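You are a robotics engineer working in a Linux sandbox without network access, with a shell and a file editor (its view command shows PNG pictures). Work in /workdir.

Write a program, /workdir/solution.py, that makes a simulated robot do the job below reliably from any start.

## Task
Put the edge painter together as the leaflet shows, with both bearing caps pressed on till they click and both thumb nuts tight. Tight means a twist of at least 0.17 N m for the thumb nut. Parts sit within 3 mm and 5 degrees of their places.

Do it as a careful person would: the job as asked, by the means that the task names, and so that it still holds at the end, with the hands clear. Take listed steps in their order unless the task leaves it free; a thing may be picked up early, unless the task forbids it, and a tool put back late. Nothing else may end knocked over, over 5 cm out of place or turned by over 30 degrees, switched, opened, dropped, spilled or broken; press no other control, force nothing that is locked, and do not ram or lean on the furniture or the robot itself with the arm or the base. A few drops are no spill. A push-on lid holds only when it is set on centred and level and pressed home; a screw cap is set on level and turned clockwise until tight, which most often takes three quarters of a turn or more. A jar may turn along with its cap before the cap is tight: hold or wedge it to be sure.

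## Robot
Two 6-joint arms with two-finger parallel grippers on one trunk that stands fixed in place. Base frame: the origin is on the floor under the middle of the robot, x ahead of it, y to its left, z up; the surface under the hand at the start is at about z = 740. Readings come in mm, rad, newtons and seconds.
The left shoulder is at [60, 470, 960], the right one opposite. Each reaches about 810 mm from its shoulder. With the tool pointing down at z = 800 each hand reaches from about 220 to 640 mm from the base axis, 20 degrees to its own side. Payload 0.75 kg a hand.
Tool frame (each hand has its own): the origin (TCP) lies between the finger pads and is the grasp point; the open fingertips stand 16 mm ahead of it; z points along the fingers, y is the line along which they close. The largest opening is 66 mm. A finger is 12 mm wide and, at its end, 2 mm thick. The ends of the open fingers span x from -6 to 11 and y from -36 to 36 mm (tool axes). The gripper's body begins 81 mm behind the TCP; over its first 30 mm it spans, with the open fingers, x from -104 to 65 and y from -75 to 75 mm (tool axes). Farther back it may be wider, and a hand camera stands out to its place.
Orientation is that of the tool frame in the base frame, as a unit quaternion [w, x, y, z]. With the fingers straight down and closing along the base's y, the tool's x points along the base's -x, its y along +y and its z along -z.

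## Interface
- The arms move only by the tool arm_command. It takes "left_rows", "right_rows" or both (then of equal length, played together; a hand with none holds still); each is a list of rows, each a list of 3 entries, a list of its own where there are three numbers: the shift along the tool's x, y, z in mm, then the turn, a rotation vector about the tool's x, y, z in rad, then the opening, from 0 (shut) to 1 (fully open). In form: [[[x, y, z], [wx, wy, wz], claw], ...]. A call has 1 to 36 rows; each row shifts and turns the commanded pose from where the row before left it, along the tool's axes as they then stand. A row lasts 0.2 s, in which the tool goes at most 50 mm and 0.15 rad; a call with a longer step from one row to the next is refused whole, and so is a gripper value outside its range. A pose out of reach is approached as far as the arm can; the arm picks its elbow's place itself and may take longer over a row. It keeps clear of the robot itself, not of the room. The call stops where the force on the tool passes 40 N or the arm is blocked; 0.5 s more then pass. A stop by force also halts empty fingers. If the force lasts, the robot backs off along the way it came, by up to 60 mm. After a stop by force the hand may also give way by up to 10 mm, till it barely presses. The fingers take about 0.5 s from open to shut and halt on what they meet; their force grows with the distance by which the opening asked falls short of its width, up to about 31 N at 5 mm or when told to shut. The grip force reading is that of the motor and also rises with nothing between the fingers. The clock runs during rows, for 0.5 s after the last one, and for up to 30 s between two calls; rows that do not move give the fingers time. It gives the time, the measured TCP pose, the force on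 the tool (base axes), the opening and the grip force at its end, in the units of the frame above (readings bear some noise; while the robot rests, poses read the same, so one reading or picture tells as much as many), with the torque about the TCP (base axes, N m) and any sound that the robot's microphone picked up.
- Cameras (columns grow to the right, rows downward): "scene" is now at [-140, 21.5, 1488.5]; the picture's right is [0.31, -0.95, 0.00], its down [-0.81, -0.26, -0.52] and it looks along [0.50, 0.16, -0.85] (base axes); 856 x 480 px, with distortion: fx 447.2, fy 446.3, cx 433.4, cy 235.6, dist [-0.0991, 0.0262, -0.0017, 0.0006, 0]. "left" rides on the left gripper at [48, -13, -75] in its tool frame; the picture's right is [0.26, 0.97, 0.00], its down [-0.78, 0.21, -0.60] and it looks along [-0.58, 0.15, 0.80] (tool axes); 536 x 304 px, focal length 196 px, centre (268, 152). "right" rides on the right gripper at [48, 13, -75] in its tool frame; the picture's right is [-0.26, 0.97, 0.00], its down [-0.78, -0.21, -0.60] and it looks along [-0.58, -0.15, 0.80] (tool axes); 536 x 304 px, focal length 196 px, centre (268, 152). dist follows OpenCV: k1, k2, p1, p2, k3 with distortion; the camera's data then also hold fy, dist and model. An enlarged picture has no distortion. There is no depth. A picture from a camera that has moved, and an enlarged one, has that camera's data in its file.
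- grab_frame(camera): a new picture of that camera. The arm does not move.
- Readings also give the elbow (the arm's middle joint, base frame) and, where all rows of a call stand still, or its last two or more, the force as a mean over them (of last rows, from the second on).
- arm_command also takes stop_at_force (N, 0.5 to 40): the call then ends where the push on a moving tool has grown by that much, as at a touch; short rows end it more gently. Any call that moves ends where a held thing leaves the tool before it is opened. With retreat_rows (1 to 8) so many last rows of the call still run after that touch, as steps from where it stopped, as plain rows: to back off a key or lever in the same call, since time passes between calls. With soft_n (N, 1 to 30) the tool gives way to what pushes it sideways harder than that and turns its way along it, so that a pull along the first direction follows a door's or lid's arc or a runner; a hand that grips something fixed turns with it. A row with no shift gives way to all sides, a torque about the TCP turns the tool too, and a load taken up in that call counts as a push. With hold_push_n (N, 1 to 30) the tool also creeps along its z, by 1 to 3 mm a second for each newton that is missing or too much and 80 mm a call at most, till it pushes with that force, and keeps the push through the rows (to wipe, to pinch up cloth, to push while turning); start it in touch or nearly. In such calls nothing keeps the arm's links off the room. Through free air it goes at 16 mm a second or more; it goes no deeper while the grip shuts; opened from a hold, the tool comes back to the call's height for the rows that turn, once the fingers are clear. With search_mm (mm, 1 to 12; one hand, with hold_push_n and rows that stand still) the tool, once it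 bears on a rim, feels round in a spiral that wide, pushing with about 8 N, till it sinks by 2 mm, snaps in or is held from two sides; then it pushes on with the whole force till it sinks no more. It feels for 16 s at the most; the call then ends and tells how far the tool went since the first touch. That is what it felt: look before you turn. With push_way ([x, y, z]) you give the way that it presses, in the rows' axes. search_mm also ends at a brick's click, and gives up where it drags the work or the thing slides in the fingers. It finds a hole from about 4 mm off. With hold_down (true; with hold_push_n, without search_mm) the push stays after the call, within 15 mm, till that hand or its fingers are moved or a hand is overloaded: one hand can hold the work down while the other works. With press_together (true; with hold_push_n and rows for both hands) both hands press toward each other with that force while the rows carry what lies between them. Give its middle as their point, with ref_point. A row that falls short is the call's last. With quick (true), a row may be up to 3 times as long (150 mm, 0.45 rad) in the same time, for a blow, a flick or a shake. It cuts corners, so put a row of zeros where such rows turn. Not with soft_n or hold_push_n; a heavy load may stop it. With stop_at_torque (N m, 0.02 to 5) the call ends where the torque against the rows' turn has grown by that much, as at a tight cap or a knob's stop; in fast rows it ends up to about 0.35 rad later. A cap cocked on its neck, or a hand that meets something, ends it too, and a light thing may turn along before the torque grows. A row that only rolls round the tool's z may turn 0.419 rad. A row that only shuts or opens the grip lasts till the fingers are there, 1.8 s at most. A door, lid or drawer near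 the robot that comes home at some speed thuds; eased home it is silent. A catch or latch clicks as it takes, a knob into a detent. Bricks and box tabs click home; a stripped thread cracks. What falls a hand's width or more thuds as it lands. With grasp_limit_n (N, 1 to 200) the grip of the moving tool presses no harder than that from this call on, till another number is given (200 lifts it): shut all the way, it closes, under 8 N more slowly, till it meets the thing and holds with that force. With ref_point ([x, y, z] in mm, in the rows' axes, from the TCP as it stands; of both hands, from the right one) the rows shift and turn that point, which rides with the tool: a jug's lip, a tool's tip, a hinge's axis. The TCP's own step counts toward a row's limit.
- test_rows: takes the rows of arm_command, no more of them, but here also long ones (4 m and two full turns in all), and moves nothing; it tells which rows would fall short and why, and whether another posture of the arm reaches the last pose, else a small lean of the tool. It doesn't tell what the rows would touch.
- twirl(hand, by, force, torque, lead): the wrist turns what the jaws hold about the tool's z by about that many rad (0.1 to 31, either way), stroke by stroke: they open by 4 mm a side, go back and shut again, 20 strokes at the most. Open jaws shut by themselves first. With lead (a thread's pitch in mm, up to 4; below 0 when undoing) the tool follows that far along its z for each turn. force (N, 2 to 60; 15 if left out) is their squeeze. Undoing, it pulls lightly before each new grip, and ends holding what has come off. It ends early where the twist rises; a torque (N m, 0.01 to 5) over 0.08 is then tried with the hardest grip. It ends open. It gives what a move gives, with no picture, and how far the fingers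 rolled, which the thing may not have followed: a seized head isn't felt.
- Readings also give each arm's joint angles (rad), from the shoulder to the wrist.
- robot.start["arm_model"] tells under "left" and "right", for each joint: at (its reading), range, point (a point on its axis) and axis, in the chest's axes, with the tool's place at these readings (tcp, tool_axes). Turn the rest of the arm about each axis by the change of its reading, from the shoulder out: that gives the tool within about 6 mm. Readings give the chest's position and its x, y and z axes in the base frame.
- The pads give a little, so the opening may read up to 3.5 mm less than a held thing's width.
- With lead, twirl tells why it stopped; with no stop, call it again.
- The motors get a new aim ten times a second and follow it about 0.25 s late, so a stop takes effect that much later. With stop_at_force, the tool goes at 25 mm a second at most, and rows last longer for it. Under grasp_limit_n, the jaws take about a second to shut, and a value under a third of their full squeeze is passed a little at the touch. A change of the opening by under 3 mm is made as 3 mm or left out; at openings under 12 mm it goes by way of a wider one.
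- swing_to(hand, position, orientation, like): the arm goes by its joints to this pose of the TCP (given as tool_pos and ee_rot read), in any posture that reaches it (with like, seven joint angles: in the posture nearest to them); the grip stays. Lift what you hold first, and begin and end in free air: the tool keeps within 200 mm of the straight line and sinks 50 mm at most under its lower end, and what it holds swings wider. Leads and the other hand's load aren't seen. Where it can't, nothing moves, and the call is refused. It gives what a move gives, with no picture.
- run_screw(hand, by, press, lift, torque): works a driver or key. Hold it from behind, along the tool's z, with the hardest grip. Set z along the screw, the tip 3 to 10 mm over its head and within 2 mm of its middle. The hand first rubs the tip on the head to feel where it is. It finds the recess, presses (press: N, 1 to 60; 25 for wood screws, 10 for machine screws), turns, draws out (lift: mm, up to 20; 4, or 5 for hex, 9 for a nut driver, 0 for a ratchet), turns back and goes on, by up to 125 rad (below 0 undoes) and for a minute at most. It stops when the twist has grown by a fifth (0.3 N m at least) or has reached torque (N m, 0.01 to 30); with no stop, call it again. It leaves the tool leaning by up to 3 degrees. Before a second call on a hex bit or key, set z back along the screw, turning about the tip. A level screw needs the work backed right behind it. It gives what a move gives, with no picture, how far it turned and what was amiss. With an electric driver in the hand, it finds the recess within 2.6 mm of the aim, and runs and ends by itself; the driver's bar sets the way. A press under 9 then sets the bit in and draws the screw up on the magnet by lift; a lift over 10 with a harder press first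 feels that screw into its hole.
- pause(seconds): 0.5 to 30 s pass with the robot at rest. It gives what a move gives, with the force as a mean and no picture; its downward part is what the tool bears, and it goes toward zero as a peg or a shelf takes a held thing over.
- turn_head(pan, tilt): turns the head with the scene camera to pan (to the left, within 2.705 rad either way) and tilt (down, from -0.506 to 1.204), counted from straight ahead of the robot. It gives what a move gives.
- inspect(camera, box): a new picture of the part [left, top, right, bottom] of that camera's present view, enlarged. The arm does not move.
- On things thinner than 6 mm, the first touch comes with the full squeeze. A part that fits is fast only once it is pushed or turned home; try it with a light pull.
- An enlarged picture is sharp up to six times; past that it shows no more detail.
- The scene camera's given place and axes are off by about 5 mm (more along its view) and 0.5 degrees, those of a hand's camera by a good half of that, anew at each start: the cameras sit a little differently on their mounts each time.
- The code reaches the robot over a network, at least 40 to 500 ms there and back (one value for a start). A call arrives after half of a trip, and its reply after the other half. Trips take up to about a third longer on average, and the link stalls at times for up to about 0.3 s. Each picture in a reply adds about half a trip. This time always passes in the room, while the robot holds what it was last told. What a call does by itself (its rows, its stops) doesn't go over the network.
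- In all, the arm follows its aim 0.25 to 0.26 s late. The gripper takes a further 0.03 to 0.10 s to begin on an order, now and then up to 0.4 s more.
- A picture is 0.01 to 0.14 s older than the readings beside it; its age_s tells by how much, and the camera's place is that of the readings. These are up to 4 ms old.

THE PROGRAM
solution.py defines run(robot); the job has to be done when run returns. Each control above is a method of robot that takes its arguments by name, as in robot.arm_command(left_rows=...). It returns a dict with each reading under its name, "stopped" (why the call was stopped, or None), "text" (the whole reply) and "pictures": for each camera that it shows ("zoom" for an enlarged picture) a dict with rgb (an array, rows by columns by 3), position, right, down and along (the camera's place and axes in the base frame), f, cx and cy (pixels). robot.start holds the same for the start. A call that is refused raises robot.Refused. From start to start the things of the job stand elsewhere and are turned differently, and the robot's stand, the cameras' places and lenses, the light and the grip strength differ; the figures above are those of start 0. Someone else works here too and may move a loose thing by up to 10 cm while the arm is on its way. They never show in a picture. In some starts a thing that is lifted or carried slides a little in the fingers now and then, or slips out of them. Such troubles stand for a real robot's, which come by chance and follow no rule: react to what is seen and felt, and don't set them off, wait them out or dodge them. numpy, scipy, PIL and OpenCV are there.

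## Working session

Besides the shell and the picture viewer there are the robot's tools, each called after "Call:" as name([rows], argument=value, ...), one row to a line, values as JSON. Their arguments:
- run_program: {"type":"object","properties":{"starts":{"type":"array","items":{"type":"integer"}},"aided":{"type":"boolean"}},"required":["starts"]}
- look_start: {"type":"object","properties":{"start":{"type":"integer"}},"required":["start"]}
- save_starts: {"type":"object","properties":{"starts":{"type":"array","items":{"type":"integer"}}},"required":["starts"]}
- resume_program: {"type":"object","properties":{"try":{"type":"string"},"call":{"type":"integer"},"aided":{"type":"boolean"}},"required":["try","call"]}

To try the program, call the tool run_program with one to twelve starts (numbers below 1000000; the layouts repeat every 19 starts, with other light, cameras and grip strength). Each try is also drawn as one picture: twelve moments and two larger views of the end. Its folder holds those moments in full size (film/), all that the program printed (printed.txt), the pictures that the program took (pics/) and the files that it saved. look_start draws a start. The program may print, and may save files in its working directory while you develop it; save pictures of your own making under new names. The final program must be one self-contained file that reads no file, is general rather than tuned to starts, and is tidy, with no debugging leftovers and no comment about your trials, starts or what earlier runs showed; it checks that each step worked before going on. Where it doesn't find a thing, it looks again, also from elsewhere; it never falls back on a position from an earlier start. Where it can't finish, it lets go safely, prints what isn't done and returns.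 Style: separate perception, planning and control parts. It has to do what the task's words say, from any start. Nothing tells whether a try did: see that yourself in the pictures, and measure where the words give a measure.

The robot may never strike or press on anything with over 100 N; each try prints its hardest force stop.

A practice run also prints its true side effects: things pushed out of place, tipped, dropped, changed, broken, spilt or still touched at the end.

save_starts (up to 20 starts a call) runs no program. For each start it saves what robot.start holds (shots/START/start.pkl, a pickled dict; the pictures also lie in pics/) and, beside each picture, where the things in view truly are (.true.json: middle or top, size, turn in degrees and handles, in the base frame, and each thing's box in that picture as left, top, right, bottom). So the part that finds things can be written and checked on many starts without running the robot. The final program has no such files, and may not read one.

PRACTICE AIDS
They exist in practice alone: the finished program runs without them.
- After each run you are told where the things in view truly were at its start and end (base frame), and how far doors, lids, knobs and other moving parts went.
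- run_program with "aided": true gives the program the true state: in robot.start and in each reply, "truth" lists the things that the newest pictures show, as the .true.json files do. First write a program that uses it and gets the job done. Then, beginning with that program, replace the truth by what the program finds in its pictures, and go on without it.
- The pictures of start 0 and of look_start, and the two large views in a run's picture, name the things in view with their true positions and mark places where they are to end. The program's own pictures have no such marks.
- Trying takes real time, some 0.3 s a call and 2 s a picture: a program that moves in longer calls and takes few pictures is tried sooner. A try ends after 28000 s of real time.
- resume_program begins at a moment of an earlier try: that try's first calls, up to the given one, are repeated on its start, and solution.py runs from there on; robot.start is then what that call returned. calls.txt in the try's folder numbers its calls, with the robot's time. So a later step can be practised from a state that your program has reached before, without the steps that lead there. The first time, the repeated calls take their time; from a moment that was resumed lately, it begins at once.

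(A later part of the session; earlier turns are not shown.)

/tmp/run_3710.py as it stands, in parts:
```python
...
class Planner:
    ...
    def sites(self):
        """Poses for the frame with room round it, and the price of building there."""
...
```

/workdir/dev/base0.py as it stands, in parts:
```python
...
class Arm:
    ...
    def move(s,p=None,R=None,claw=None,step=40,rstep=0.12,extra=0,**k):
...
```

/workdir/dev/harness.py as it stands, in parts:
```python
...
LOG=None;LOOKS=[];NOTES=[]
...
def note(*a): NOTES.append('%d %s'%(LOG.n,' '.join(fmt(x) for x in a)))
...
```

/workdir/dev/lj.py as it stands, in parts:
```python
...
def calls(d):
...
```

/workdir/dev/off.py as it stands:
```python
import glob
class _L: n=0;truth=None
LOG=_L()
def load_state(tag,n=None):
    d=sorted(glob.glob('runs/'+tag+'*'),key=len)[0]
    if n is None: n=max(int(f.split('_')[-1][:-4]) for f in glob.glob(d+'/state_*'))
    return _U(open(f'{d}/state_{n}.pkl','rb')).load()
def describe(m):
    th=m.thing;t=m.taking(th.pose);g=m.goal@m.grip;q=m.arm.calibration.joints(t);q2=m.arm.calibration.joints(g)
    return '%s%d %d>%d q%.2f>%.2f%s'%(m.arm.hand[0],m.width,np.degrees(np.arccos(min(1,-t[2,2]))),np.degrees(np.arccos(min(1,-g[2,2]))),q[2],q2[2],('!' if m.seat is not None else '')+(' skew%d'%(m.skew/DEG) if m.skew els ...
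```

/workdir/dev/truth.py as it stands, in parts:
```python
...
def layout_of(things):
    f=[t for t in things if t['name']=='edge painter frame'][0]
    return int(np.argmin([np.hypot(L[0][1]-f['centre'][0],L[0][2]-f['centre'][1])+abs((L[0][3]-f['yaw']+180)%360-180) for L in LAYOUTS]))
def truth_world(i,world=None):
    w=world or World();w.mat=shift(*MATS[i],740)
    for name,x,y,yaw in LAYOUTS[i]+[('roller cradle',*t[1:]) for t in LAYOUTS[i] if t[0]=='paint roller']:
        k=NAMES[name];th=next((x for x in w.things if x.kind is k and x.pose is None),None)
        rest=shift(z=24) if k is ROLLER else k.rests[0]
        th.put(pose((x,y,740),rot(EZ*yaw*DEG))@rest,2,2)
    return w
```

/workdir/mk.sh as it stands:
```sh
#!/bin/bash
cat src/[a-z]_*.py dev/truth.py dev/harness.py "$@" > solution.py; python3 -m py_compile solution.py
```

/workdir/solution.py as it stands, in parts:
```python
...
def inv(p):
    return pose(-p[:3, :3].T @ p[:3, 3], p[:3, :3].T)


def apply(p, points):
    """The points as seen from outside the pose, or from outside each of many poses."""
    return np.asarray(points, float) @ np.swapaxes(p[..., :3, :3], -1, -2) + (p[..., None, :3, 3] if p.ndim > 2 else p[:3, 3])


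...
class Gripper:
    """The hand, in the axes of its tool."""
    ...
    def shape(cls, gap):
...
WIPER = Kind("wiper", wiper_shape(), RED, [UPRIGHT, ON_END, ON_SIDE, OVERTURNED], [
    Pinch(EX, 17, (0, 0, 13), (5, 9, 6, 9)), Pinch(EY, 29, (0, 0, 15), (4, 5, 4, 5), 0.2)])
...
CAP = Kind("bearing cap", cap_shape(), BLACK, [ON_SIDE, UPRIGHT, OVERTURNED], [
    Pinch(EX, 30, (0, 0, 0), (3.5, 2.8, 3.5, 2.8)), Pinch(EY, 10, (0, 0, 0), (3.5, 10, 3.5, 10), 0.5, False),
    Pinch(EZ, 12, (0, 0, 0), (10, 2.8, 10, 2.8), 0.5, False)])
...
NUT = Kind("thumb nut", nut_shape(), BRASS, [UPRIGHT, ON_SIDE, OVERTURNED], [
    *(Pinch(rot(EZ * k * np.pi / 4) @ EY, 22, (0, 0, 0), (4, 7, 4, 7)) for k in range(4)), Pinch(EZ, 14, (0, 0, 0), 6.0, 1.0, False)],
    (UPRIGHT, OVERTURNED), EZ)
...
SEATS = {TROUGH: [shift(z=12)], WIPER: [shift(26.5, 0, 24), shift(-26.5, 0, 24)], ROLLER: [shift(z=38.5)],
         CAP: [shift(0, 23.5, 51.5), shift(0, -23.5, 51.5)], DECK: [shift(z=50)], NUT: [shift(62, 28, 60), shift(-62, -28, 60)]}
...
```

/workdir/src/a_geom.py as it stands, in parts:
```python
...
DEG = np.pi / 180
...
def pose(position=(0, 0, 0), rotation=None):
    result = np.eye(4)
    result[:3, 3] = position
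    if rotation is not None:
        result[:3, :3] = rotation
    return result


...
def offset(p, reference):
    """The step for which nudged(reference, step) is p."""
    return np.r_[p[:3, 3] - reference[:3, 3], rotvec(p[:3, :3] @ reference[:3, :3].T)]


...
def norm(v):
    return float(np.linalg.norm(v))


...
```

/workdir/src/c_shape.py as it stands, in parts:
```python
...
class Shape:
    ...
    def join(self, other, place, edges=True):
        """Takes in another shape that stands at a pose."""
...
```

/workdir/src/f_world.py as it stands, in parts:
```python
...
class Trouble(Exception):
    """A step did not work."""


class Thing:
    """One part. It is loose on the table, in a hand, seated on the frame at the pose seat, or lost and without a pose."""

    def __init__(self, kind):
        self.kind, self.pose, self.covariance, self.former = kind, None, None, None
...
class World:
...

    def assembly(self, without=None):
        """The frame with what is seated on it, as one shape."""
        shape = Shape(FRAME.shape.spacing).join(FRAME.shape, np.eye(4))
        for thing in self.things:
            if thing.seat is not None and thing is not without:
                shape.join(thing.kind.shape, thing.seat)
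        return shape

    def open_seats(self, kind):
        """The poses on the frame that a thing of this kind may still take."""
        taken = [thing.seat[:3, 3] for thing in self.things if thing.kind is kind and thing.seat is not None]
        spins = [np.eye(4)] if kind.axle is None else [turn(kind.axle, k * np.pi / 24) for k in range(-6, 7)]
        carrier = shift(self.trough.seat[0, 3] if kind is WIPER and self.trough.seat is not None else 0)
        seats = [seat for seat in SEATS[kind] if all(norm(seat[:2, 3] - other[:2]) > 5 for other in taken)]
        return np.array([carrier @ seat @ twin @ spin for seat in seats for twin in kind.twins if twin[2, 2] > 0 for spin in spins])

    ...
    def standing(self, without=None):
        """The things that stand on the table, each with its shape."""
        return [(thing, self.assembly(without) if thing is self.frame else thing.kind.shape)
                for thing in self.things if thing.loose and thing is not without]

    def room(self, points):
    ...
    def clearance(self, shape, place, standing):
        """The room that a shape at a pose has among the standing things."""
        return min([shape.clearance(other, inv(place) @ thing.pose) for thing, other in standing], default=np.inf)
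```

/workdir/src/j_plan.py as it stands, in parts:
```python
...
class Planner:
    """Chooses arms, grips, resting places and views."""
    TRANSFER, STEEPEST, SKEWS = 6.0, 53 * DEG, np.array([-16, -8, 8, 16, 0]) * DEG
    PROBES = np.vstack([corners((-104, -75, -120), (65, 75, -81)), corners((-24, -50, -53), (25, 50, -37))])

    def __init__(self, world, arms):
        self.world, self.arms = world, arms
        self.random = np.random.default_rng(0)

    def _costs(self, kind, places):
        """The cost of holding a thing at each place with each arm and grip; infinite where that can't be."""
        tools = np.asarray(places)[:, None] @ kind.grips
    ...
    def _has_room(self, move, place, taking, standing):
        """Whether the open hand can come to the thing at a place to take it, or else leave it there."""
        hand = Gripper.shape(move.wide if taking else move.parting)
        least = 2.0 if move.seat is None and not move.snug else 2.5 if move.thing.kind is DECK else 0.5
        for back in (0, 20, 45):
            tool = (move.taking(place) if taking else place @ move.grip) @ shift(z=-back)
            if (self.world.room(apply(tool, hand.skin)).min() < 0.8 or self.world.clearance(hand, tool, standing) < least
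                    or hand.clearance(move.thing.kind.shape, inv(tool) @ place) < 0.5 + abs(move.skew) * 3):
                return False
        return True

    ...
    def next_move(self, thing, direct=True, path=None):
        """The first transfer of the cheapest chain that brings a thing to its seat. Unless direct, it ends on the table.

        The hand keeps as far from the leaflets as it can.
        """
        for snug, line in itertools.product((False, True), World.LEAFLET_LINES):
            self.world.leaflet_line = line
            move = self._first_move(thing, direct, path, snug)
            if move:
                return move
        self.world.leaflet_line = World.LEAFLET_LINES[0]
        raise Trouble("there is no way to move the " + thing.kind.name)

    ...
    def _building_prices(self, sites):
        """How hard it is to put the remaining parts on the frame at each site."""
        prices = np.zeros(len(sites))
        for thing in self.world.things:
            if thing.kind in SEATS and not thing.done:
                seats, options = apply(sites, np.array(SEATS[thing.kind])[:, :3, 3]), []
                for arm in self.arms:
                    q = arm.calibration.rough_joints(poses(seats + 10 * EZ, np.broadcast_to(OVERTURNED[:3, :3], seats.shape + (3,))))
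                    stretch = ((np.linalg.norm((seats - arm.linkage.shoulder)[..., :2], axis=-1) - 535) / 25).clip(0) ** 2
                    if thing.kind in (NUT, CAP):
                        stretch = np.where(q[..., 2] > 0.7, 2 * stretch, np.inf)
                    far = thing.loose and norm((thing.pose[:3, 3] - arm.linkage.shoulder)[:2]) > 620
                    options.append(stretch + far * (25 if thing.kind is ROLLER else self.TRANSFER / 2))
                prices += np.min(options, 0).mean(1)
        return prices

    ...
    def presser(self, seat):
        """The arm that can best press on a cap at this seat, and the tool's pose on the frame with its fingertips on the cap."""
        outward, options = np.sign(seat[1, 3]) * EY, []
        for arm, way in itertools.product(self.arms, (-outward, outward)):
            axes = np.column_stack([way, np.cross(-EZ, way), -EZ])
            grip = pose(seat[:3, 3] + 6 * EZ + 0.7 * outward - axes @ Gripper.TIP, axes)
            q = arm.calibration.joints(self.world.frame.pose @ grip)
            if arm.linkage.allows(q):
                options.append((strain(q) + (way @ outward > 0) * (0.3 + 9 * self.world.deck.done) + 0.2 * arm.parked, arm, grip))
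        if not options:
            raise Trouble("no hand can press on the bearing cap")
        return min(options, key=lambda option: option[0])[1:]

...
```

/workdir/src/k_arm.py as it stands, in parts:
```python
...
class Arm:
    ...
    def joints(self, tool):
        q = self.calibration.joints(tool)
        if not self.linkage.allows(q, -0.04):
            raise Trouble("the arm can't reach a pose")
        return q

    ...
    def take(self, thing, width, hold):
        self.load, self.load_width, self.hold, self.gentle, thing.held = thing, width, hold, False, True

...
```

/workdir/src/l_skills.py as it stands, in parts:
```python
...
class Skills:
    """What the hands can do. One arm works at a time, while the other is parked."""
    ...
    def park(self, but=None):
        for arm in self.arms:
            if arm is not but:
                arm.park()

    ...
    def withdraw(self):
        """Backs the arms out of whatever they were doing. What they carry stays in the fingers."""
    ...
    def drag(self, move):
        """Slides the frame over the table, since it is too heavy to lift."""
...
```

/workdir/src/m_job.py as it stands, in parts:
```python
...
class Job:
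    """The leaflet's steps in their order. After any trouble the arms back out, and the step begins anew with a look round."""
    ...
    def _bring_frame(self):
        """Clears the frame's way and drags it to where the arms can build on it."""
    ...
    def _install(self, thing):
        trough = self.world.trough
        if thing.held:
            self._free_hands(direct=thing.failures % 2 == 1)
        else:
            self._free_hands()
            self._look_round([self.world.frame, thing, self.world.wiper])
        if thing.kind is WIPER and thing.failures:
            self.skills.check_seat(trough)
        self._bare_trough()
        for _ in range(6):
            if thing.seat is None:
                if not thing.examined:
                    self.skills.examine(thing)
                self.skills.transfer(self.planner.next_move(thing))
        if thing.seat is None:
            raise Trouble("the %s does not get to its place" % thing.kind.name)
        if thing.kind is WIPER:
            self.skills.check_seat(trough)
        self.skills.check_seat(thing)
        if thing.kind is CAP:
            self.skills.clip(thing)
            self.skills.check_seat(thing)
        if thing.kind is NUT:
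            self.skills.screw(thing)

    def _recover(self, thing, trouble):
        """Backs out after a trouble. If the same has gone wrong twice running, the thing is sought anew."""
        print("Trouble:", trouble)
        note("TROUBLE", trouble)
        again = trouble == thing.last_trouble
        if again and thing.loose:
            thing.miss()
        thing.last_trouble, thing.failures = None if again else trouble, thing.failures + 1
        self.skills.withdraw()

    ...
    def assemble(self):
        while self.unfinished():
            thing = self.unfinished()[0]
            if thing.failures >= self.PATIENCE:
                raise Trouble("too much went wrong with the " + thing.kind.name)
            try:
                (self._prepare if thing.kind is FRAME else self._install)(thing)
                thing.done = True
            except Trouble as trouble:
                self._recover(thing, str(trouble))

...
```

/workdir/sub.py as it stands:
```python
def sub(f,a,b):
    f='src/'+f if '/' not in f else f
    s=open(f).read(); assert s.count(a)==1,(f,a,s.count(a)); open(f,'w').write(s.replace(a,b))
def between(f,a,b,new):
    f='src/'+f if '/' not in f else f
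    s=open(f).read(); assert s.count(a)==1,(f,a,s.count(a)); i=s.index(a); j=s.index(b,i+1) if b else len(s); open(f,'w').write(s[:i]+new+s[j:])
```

```bash
cd /workdir; python3 - <<'E'
d='runs/067_start245'
L=[l.split() for l in open(d+'/calls.txt') if l[:1].isdigit()]
seq=''.join({'arm_command':'a','swing_to':'S','grab_frame':'g','inspect':'i','turn_head':'h'}[l[3]] for l in L)
for k in range(400,len(seq),100): print(k+1,seq[k:k+100])
E
ls runs/067_start245/pics | sort -n | grep png | tail -70 | tr '\n' ' '; cat src/g_calib.py
```

```text
401 agiaaaaaaaaaaaaaaaaaaaaaaaaaagiaSgiagiagiaaaaaaaaagiaaagiagiaaaaaaaaaaaaaagiagiaaagiaaaaaaaaaaaaaaag
501 iaaaaaaaaaaaaagiaaaaaaaaaaagiaaaaaaaaaaaagiaaaaaaaaaaagiaaaaaaaaaaaaaaaagiaaaaaaaaaaaagiaaaaaaaaaaaa
601 aaagiaaaaSgiagiaSgiagiaSgiaagiaaSgiaagiaaSgiagiaSgiagiaSgiaagiaaSgiagiaSgiaagiaaSgiagiaSgiagiaSgiagi
701 aSgiagiaSgiagiaSgiaagiaaSgiagiaSgiaagiaaSgiaagiaaSgiagiaaaaS
662_left.png 663_zoom.png 666_scene.png 667_zoom.png 670_left.png 671_zoom.png 675_scene.png 676_zoom.png 679_left.png 680_zoom.png 684_scene.png 685_zoom.png 687_left.png 688_zoom.png 691_scene.png 692_zoom.png 694_left.png 695_zoom.png 698_scene.png 699_zoom.png 702_left.png 703_zoom.png 707_scene.png 708_zoom.png 710_left.png 711_zoom.png 714_scene.png 715_zoom.png 718_left.png 719_zoom.png 723_scene.png 724_zoom.png 726_left.png 727_zoom.png 730_scene.png 731_zoom.png 733_left.png 734_zoom.png 737_scene.png 738_zoom.png 740_left.png 741_zoom.png 744_scene.png 745_zoom.png 747_left.png 748_zoom.png 751_scene.png 752_zoom.png 754_left.png 755_zoom.png 758_scene.png 759_zoom.png 762_left.png 763_zoom.png 767_scene.png 768_zoom.png 770_left.png 771_zoom.png 774_scene.png 775_zoom.png 778_left.png 779_zoom.png 783_scene.png 784_zoom.png 787_left.png 788_zoom.png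 792_scene.png 793_zoom.png 795_right.png 796_zoom.png 

class Calibration:
    """A Kalman filter for where a tool truly is at given joint readings.

    Its state: the joints' offsets, their bending under load, errors in the poses of the shoulder and of the
    fingers, and a rest that fades as the arm moves on.
    """
    OFFSETS, BENDING, SHOULDER, FINGERS, REST = slice(0, 6), slice(6, 12), slice(12, 18), slice(18, 24), slice(24, 30)
    REST_SPREAD = spread(0.6, 0.12)

    def __init__(self, linkage):
        self.linkage = linkage
        self.state = np.zeros(30)
        offsets, bending = np.array([[0.8, 0.8, 0.8, 2.5, 2.5, 2.5], [0.001, 0.08, 0.15, 0.5, 0.5, 0.001]]) * DEG
        self.covariance = np.diag(np.r_[offsets, bending, np.zeros(18)] ** 2)
        for block, covariance in ((self.SHOULDER, spread(5, 0.3)), (self.FINGERS, spread(0.7, 0.2)), (self.REST, self.REST_SPREAD)):
            self.covariance[block, block] = covariance

    def _ends(self, state):
        shoulder = pose(self.linkage.shoulder)
        return nudged(shoulder, state[self.SHOULDER]) @ inv(shoulder), nudged(np.eye(4), state[self.FINGERS])

    def tool(self, q, state=None):
        state = self.state if state is None else state
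        before, after = self._ends(state)
        bent = q + state[self.OFFSETS] + state[self.BENDING] * self.linkage.loads(q)
        return nudged(before @ self.linkage.tool(bent) @ after, state[self.REST])

    def rough_joints(self, tools):
        before, after = self._ends(self.state)
        typical = self.state[self.OFFSETS] + self.state[self.BENDING] * np.array([0, 7, 3.3, 0, 0, 0])
        return self.linkage.joints(inv(before) @ tools @ inv(after)) - typical

    def joints(self, tool):
        """The readings at which the tool has this pose; NaN if it is out of reach."""
        before, after = self._ends(self.state)
        bent = self.linkage.joints(inv(before) @ nudged(tool, -self.state[self.REST]) @ inv(after))
        return bent - self.state[self.OFFSETS] - self.state[self.BENDING] * self.linkage.loads(np.nan_to_num(bent))

    def fade(self, travel):
        kept = np.exp(-travel / 0.5)
        self.state[self.REST] *= kept
        self.covariance[self.REST] *= kept
        self.covariance[:, self.REST] *= kept
        self.covariance[self.REST, self.REST] += (1 - kept ** 2) * self.REST_SPREAD

    def doubt(self, amount):
        self.covariance[self.REST, self.REST] += amount * spread(3, 0.7)

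    def _slopes(self, q, mount):
        camera = self.tool(q) @ mount
        return np.column_stack([offset(self.tool(q, self.state + 1e-4 * step) @ mount, camera) * 1e4 for step in np.eye(30)])

    def camera(self, q, mount):
        """The pose of the hand's camera, and its covariance."""
        slopes = self._slopes(q, mount)
        return self.tool(q) @ mount, slopes @ self.covariance @ slopes.T

    def learn(self, q, mount, camera):
        """Takes in the camera's fitted pose."""
        slopes = self._slopes(q, mount)
        expected = slopes @ self.covariance @ slopes.T
        gain = self.covariance @ slopes.T @ np.linalg.inv(expected)
        for _ in range(3):
            self.state += gain @ offset(camera.pose, self.tool(q) @ mount)
        self.covariance -= gain @ (expected - camera.covariance) @ gain.T
        self.covariance = (self.covariance + self.covariance.T) / 2
```

```bash
cd /workdir; grep -l "\.drag()" dev/t*.py | tail -3; cat o.sh; cat $(grep -l "\.drag()" dev/t*.py | tail -1); ls shots | tr '\n' ' '; cat dev/truth.py | head -60
```

```text
dev/t74.py
dev/t80.py
dev/t81.py
#!/bin/bash
# offline with harness: o.sh dev/tX.py ; load_state(tag,n) gives the job
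cat src/[a-z]_*.py dev/truth.py dev/harness.py dev/off.py "$@" > /tmp/run_$$.py; python3 /tmp/run_$$.py $ARGS
import sys,collections
lo,hi=int(sys.argv[1]),int(sys.argv[2])
job=load_state('037_start60',323);p=job.planner;rng=np.random.default_rng(lo);cnt=collections.Counter()
def check(m):
    a=m.arm;t=m.taking(m.thing.pose);g=m.goal@m.grip;bad=[]
    lv=ENTRY[m.thing.kind] if m.seat is not None else 0
    for name,x in (('back50',t@shift(z=-50)),('back25',t@shift(z=-25)),('take',t),('lift',shift(z=35)@t),('over',shift(z=lv+24)@g),('goal',g),('leave',g@shift(z=-35))):
        if not a.linkage.allows(a.calibration.joints(x),-0.02): bad.append((name,a.calibration.joints(x).round(2).tolist()))
    return bad
for i in range(lo,hi):
    w=truth_world(i%19);p.world=w
    for a in p.arms: a.world=w
    m,path,way=p.drag()
    if m is not None:
        for t in way: t.pose=p.next_move(t,False,path).goal
        w.frame.pose=m.goal
    for th in [w.trough,w.wiper,*w.caps,*w.caps,w.deck,*w.nuts]:
        keep=th.pose
        for _ in range(200):
            place=pose(apply(w.mat,rng.uniform((-190,-290,0),(140,270,0))),rot(EZ*rng.uniform(0,6.3)))@th.kind.stages[rng.integers(len(th.kind.stages)) if th.kind in (CAP,NUT) else 0]
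            if w.clearance(th.kind.shape,place,w.standing(th))>8: break
        th.pose=place
        try:
            for _ in range(6):
                m=p.next_move(th);b=check(m);cnt['moves']+=1
                if b: cnt['bad']+=1;print(i,th.kind.name,th.pose[:2,3].round(),describe(m),b)
                th.pose=m.goal
                if m.seat is not None: break
            else: print(i,th.kind.name,'loops');cnt['loop']+=1
        except Trouble as t: cnt['noway']+=1;print(i,t,th.pose[:2,3].round(),th.pose[2,:3].round(),w.mat[:2,3],flush=True);pickle.dump((i,th.kind.name,[t.pose for t in w.things],w.things.index(th)),open("data/noway_%d_%d.pkl"%(i,cnt["noway"]),"wb"))
        cnt['things']+=1;th.pose=keep
print(cnt)
0 1 10 11 12 13 14 15 16 17 18 2 3 4 5 6 7 8 9 import pickle,json,time,os,sys
np.set_printoptions(suppress=True,precision=2,linewidth=200)
NAMES={'edge painter frame':FRAME,'paint trough':TROUGH,'paint wiper':WIPER,'paint roller':ROLLER,'roller cradle':CRADLE,'guide deck':DECK,'bearing cap':CAP,'thumb nut':NUT}
MATS=[(395, 70), (395, 120), (495, 20), (395, 70), (395, -80), (395, 20), (395, 20), (395, 20), (395, 70), (495, 20), (445, 20), (445, 70), (395, 70), (445, 70), (445, 20), (495, 20), (395, 120), (495, 120), (445, 20)]
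LAYOUTS=[[('edge painter frame', 414.0, 89.0, -171.0), ('paint trough', 440.0, 307.0, 124.0), ('paint roller', 354.0, 273.0, -74.0), ('paint wiper', 287.0, 116.0, 105.0), ('guide deck', 456.0, -90.0, -3.0), ('bearing cap', 444.0, -233.0, 29.0), ('bearing cap', 235.0, 118.0, -75.0), ('thumb nut', 507.0, -6.0, -14.0), ('thumb nut', 347.0, -186.0, -154.0)], [('edge painter frame', 400.0, 95.0, 173.0), ('paint trough', 498.0, 245.0, 34.0), ('paint roller', 402.0, 231.0, -66.0), ('paint wiper', 227.0, 136.0, -139.0), ('guide deck', 427.0, -96.0, 54.0), ('bearing cap', 495.0, 179.0, -14.0), ('bearing cap', 413.0, 336.0, -74.0), ('thumb nut', 296.0, 241.0, -138.0), ('thumb nut', 246.0, -114.0, 77.0)], [('edge painter frame', 452.0, 70.0, -166.0), ('paint trough', 615.0, 10.0, 76.0), ('paint roller', 481.0, 184.0, -108.0), ('paint wiper', 388.0, -25.0, 41.0), ('guide deck', 538.0, -220.0, 74.0), ('bearing cap', 648.0, 116.0, -170.0), ('bearing cap', 495.0, -51.0, 68.0), ('thumb nut', 428.0, -109.0, -104.0), ('thumb nut', 445.0, -182.0, -18.0)], [('edge painter frame', 418.0, 94.0, -165.0), ('paint trough', 498.0, 235.0, 116.0), ('paint roller', 284.0, 235.0, -89.0), ('paint wiper', 269.0, -97.0, -131.0), ('guide deck', 432.0, -176.0, 70.0), ('bearing cap', 287.0, 91.0, 80.0), ('bearing cap', 342.0, -210.0, 84.0), ('thumb nut', 456.0, -53.0, -125.0), ('thumb nut', 323.0, -73.0, -2.0)], [('edge painter frame', 360.0, -153.0, 175.0), ('paint trough', 458.0, -35.0, -133.0), ('paint roller', 294.0, 78.0, -66.0), ('paint wiper', 335.0, -252.0, -17.0), ('guide deck', 514.0, -294.0, 85.0), ('bearing cap', 224.0, -65.0, -116.0), ('bearing cap', 411.0, 59.0, 17.0), ('thumb nut', 526.0, -165.0, 116.0), ('thumb nut', 485.0, 61.0, 37.0)], [('edge painter frame', 420.0, 11.0, -170.0), ('paint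 trough', 315.0, 189.0, -17.0), ('paint roller', 445.0, 188.0, -104.0), ('paint wiper', 540.0, 154.0, 135.0), ('guide deck', 394.0, -147.0, -152.0), ('bearing cap', 247.0, 142.0, -113.0), ('bearing cap', 548.0, -71.0, -169.0), ('thumb nut', 374.0, 95.0, -84.0), ('thumb nut', 259.0, 58.0, 8.0)], [('edge painter frame', 433.0, 16.0, 91.0), ('paint trough', 544.0, 237.0, -132.0), ('paint roller', 407.0, 181.0, -98.0), ('paint wiper', 514.0, 166.0, 123.0), ('guide deck', 360.0, -209.0, 105.0), ('bearing cap', 261.0, -119.0, -143.0), ('bearing cap', 546.0, -6.0, -11.0), ('thumb nut', 478.0, -128.0, 90.0), ('thumb nut', 226.0, -43.0, 121.0)], [('edge painter frame', 379.0, 19.0, 56.0), ('paint trough', 407.0, 226.0, 134.0), ('paint roller', 295.0, 156.0, -85.0), ('paint wiper', 489.0, 166.0, -18.0), ('guide deck', 440.0, -233.0, 102.0), ('bearing cap', 527.0, -47.0, 76.0), ('bearing cap', 490.0, -95.0, -155.0), ('thumb nut', 355.0, -293.0, 134.0), ('thumb nut', 289.0, -124.0, -167.0)], [('edge painter frame', 405.0, 63.0, -91.0), ('paint trough', 509.0, -13.0, -63.0), ('paint roller', 288.0, 198.0, -83.0), ('paint wiper', 294.0, 82.0, -66.0), ('guide deck', 454.0, -170.0, -60.0), ('bearing cap', 390.0, 252.0, -116.0), ('bearing cap', 499.0, 230.0, -40.0), ('thumb nut', 232.0, 31.0, 163.0), ('thumb nut', 236.0, -206.0, 51.0)], [('edge painter frame', 530.0, 20.0, -90.0), ('paint trough', 611.0, 77.0, -88.0), ('paint roller', 560.0, 167.0, -61.0), ('paint wiper', 630.0, -89.0, 17.0), ('guide deck', 490.0, -169.0, 96.0), ('bearing cap', 343.0, -108.0, 18.0), ('bearing cap', 335.0, -200.0, 106.0), ('thumb nut', 354.0, -1.0, 53.0), ('thumb nut', 427.0, 73.0, -30.0)], [('edge painter frame', 515.0, 9.0, 16.0), ('paint trough', 443.0, 175.0, -28.0), ('paint roller', 289.0, 130.0, -98.0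), ('paint wiper', 312.0, -109.0, 130.0), ('guide deck', 477.0, -131.0, -15.0), ('bearing cap', 331.0, 55.0, -32.0), ('bearing cap', 282.0, -189.0, -32.0), ('thumb nut', 504.0, -243.0, 131.0), ('thumb nut', 373.0, -34.0, -72.0)], [('edge painter frame', 549.0, 158.0, -81.0), ('paint trough', 573.0, 302.0, 65.0), ('paint roller', 432.0, 162.0, -96.0), ('paint wiper', 559.0, 25.0, 176.0), ('guide deck', 401.0, -48.0, 4.0), ('bearing cap', 415.0, 84.0, -115.0), ('bearing cap', 334.0, 251.0, -141.0), ('thumb nut', 493.0, -177.0, -160.0), ('thumb nut', 333.0, -130.0, 44.0)], [('edge painter frame', 399.0, 100.0, -96.0), ('paint trough', 512.0, 227.0, 41.0), ('paint roller', 282.0, 171.0, -95.0), ('paint wiper', 535.0, 336.0, 10.0), ('guide deck', 450.0, -184.0, 158.0), ('bearing cap', 485.0, 7.0, 76.0), ('bearing cap', 379.0, -13.0, 14.0), ('thumb nut', 295.0, -127.0, 117.0), ('thumb nut', 523.0, 74.0, -128.0)], [('edge painter frame', 518.0, 57.0, -174.0), ('paint trough', 354.0, -5.0, -143.0), ('paint roller', 458.0, 185.0, -111.0), ('paint wiper', 459.0, 323.0, -102.0), ('guide deck', 550.0, -88.0, -15.0), ('bearing cap', 525.0, -213.0, -82.0), ('bearing cap', 360.0, 149.0, -124.0), ('thumb nut', 420.0, -64.0, -161.0), ('thumb nut', 382.0, -148.0, 126.0)], [('edge painter frame', 480.0, 20.0, -90.0), ('paint trough', 557.0, 152.0, -86.0), ('paint roller', 446.0, 175.0, -87.0), ('paint wiper', 555.0, 52.0, 161.0), ('guide deck', 481.0, -225.0, -100.0), ('bearing cap', 332.0, 37.0, -55.0), ('bearing cap', 347.0, -150.0, -35.0), ('thumb nut', 376.0, 35.0, 68.0), ('thumb nut', 369.0, -62.0, -178.0)], [('edge painter frame', 469.0, 10.0, 102.0), ('paint trough', 613.0, 170.0, -100.0), ('paint roller', 404.0, 163.0, -102.0), ('paint wiper', 328.0, 80.0, 110.0), ('guide deck', 479.0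, -154.0, 6.0), ('bearing cap', 610.0, 34.0, 68.0), ('bearing cap', 481.0, 230.0, -42.0), ('thumb nut', 366.0, -127.0, -1.0), ('thumb nut', 490.0, -251.0, 25.0)], [('edge painter frame', 423.0, 136.0, -87.0), ('paint trough', 316.0, 179.0, -20.0), ('paint roller', 282.0, 273.0, -65.0), ('paint wiper', 474.0, 360.0, 124.0), ('guide deck', 519.0, -78.0, -85.0), ('bearing cap', 343.0, -10.0, 152.0), ('bearing cap', 400.0, -172.0, -21.0), ('thumb nut', 526.0, 88.0, -46.0), ('thumb nut', 372.0, -81.0, -78.0)], [('edge painter frame', 503.0, 55.0, -79.0), ('paint trough', 515.0, 365.0, 2.0), ('paint roller', 559.0, 236.0, -123.0), ('paint wiper', 449.0, 178.0, 149.0), ('guide deck', 573.0, -121.0, 3.0), ('bearing cap', 333.0, 245.0, 66.0), ('bearing cap', 344.0, -97.0, -39.0), ('thumb nut', 400.0, 160.0, 32.0), ('thumb nut', 464.0, -98.0, 44.0)], [('edge painter frame', 480.0, 20.0, -90.0), ('paint trough', 565.0, 61.0, 104.0), ('paint roller', 371.0, 94.0, -111.0), ('paint wiper', 278.0, -224.0, -5.0), ('guide deck', 522.0, -214.0, 80.0), ('bearing cap', 332.0, 24.0, -175.0), ('bearing cap', 454.0, 195.0, -85.0), ('thumb nut', 521.0, 191.0, -135.0), ('thumb nut', 332.0, -133.0, 69.0)]]
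def layout_of(things):
    f=[t for t in things if t['name']=='edge painter frame'][0]
    return int(np.argmin([np.hypot(L[0][1]-f['centre'][0],L[0][2]-f['centre'][1])+abs((L[0][3]-f['yaw']+180)%360-180) for L in LAYOUTS]))
def truth_world(i,world=None):
    w=world or World();w.mat=shift(*MATS[i],740)
    for name,x,y,yaw in LAYOUTS[i]+[('roller cradle',*t[1:]) for t in LAYOUTS[i] if t[0]=='paint roller']:
        k=NAMES[name];th=next((x for x in w.things if x.kind is k and x.pose is None),None)
        rest=shift(z=24) if k is ROLLER else k.rests[0]
        th.put(pose((x,y,740),rot(EZ*yaw*DEG))@rest,2,2)
    return w
```

```bash
cd /workdir; cp solution.py old/final_067.py; cat > /tmp/e.py <<'E'
from sub import *
W,P,A,J='src/f_world.py','src/j_plan.py','src/k_arm.py','src/m_job.py'
sub(W,'''    """A step did not work."""

''','''    """A step did not work."""


class OutOfReach(Trouble):
    """A step needs a pose that no arm can take."""

''')
sub(W,'''    def assembly(self, without=None):
        """The frame with what is seated on it, as one shape."""
''','''    def shape_of(self, thing, without=None):
        return self.assembly(without) if thing is self.frame else thing.kind.shape

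    def assembly(self, without=None):
        """The frame with what is seated on it, as one shape."""
''')
sub(W,'''        return [(thing, self.assembly(without) if thing is self.frame else thing.kind.shape)
                for thing in self.things if thing.loose and thing is not without]
''','''        return [(thing, self.shape_of(thing, without)) for thing in self.things if thing.loose and thing is not without]
''')
sub(A,'''raise Trouble("the arm can't reach a pose")''','''raise OutOfReach("the arm can't reach a pose")''')
sub(P,'''raise Trouble("there is no way to move the "''','''raise OutOfReach("there is no way to move the "''')
sub(P,'''raise Trouble("no hand can press on''','''raise OutOfReach("no hand can press on''')
sub(P,'''        hand = Gripper.shape(move.wide if taking else move.parting)
''','''        hand, shape = Gripper.shape(move.wide if taking else move.parting), self.world.shape_of(move.thing)
''')
sub(P,'''hand.clearance(move.thing.kind.shape, inv(tool) @ place)''','''hand.clearance(shape, inv(tool) @ place)''')
sub(P,'''                seats, options = apply(sites, np.array(SEATS[thing.kind])[:, :3, 3]), []
''','''                seats = self.world.open_seats(thing.kind) if thing.seat is None else thing.seat[None]
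                seats, options = apply(sites, np.unique(seats[:, :3, 3], axis=0)), []
''')
sub(P,'''                        stretch = np.where(q[..., 2] > 0.7, 2 * stretch, np.inf)
''','''                        stretch = np.where(q[..., 2] > 0.7, self.STRETCH_PRICES[thing.kind] * stretch, np.inf)
''')
sub(P,'''                    if thing.kind in (NUT, CAP):
''','''                    if thing.kind in self.STRETCH_PRICES:
''')
sub(P,'''    PROBES = ''','''    STRETCH_PRICES = {CAP: 2.0, NUT: 5.0}  # for the parts that need an upright hand
    PROBES = ''')
sub(J,'''        if thing.kind is WIPER and thing.failures:
''','''        if isinstance(thing.last_trouble, OutOfReach):
            self._bring_frame()
        if thing.kind is WIPER and thing.failures:
''')
sub(J,'''        again = trouble == thing.last_trouble
''','''        again = str(trouble) == str(thing.last_trouble)
''')
sub(J,'''self._recover(thing, str(trouble))''','''self._recover(thing, trouble)''')
E
python3 /tmp/e.py
```

```text
(no output)
```

```bash
cd /workdir; cat > dev/t96.py <<'E'
job=load_state('037_start60',323);p=job.planner
def far(w):
    s=apply(w.frame.pose,np.array(SEATS[NUT])[:,:3,3])
    return np.min([np.linalg.norm((s-a.linkage.shoulder)[:,:2],axis=1) for a in p.arms],0).max()
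for i in range(19):
    out=[]
    for f in (2,3.5,5):
        Planner.STRETCH_PRICES[NUT]=f
        w=truth_world(i);p.world=w
        for a in p.arms: a.world=w
        s='';f0=w.frame.pose
        for _ in range(6):
            m,path,way=p.drag()
            if m is None: break
            if way: way[0].pose=p.next_move(way[0],False,path).goal;s+=way[0].kind.name[-3:]+' '
            else: w.frame.pose=m.goal;s+='D '
        o=offset(w.frame.pose,f0)
        out.append('%-12s %4d %4d %3d far %3d'%(s,o[0],o[1],o[5]/DEG,far(w)))
    print('%2d'%i,' | '.join(out),flush=True)
E
./o.sh dev/t96.py
```

```text
 0                 0    0   0 far 535 |                 0    0   0 far 535 |                 0    0   0 far 535
 1                 0    0   0 far 538 |                 0    0   0 far 538 |                 0    0   0 far 538
 2 D             -45    0   0 far 536 | D             -45    0   0 far 536 | D             -45    0   0 far 536
 3                 0    0   0 far 528 |                 0    0   0 far 528 |                 0    0   0 far 528
 4                 0    0   0 far 497 |                 0    0   0 far 497 |                 0    0   0 far 497
 5 D             -90  -15   0 far 544 | D             -90  -15   0 far 544 | D             -90  -15  12 far 530
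 6 D            -120    0   0 far 509 | D            -120    0   0 far 509 | D            -120    0   0 far 509
 7 D             -60  -15   0 far 481 | D             -60  -15   0 far 481 | D             -60  -15   0 far 481
 8 D             -30  -15 -24 far 548 | D             -15   60   0 far 543 | D             -15   60   0 far 543
 9 nut D        -105   75 -48 far 552 | nut D        -120   90 -59 far 518 | nut D        -120   90 -59 far 518
10 ugh D         -75  105  12 far 531 | ugh D         -75  105  12 far 531 | ugh D         -75  105  12 far 531
11 ugh D         -45   90  59 far 556 | ugh D         -45   90  59 far 556 | ugh D         -45   90  59 far 556
12                 0    0   0 far 564 |                 0    0   0 far 564 |                 0    0   0 far 564
13 ugh D        -165  -30   0 far 539 | ugh D        -165  -30   0 far 539 | ugh D        -165  -15   0 far 527
14 nut nut cap D  -165  -15   0 far 500 | nut nut cap D  -165  -15   0 far 500 | nut nut cap D  -165  -15   0 far 500
15 per D        -105   15 -12 far 545 | per D        -105   15 -12 far 545 | per D        -105   15 -12 far 545
16                 0    0   0 far 557 |                 0    0   0 far 557 |                 0    0   0 far 557
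17 D            -135  -15 -12 far 558 | D            -135  -30 -12 far 547 | D            -135  -30 -12 far 547
18 D             -90  -60 -36 far 561 | D             -90  -60 -36 far 561 | D             -90  -60 -36 far 561
```

```bash
cd /workdir; cat > dev/x41.py <<'E'
def force_out(job):
    p=job.planner;prices=Planner._building_prices
    def bad(s,sites):
        d=np.min([np.linalg.norm((sites[:,:3,3]-a.linkage.shoulder)[:,:2],axis=1) for a in s.arms],0)
        return np.where((d>612)&(d<650),0.0,60.0)
    Planner._building_prices=bad
    try:
        job.skills.park();note('FORCED from',job.world.frame.pose[:2,3]);job._bring_frame();note('FORCED to',job.world.frame.pose[:2,3])
    except Trouble as t: note('FORCED failed',t);job.skills.withdraw()
    finally: Planner._building_prices=prices
def hook_force():
    install,screw=Job._install,Skills.screw;done=[]
    def stage(): return layout_of(LOG.start['truth'])%6
    def install3(s,thing):
        if not done and s.parts.index(thing)=={0:2,1:4,2:6,3:7,4:99,5:8}[stage()]: done.append(1);force_out(s)
        install(s,thing)
    def screw3(s,nut):
        if not done and stage()==4: done.append(1);force_out(JOB)
        screw(s,nut)
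    Job._install,Skills.screw=install3,screw3
hook_force()
E
./mk.sh dev/x41.py; python3 -c "print([(s,s%19,s%19%6) for s in range(256,275)])"
```

```text
[(256, 9, 3), (257, 10, 4), (258, 11, 5), (259, 12, 0), (260, 13, 1), (261, 14, 2), (262, 15, 3), (263, 16, 4), (264, 17, 5), (265, 18, 0), (266, 0, 0), (267, 1, 1), (268, 2, 2), (269, 3, 3), (270, 4, 4), (271, 5, 5), (272, 6, 0), (273, 7, 1), (274, 8, 2)]
```

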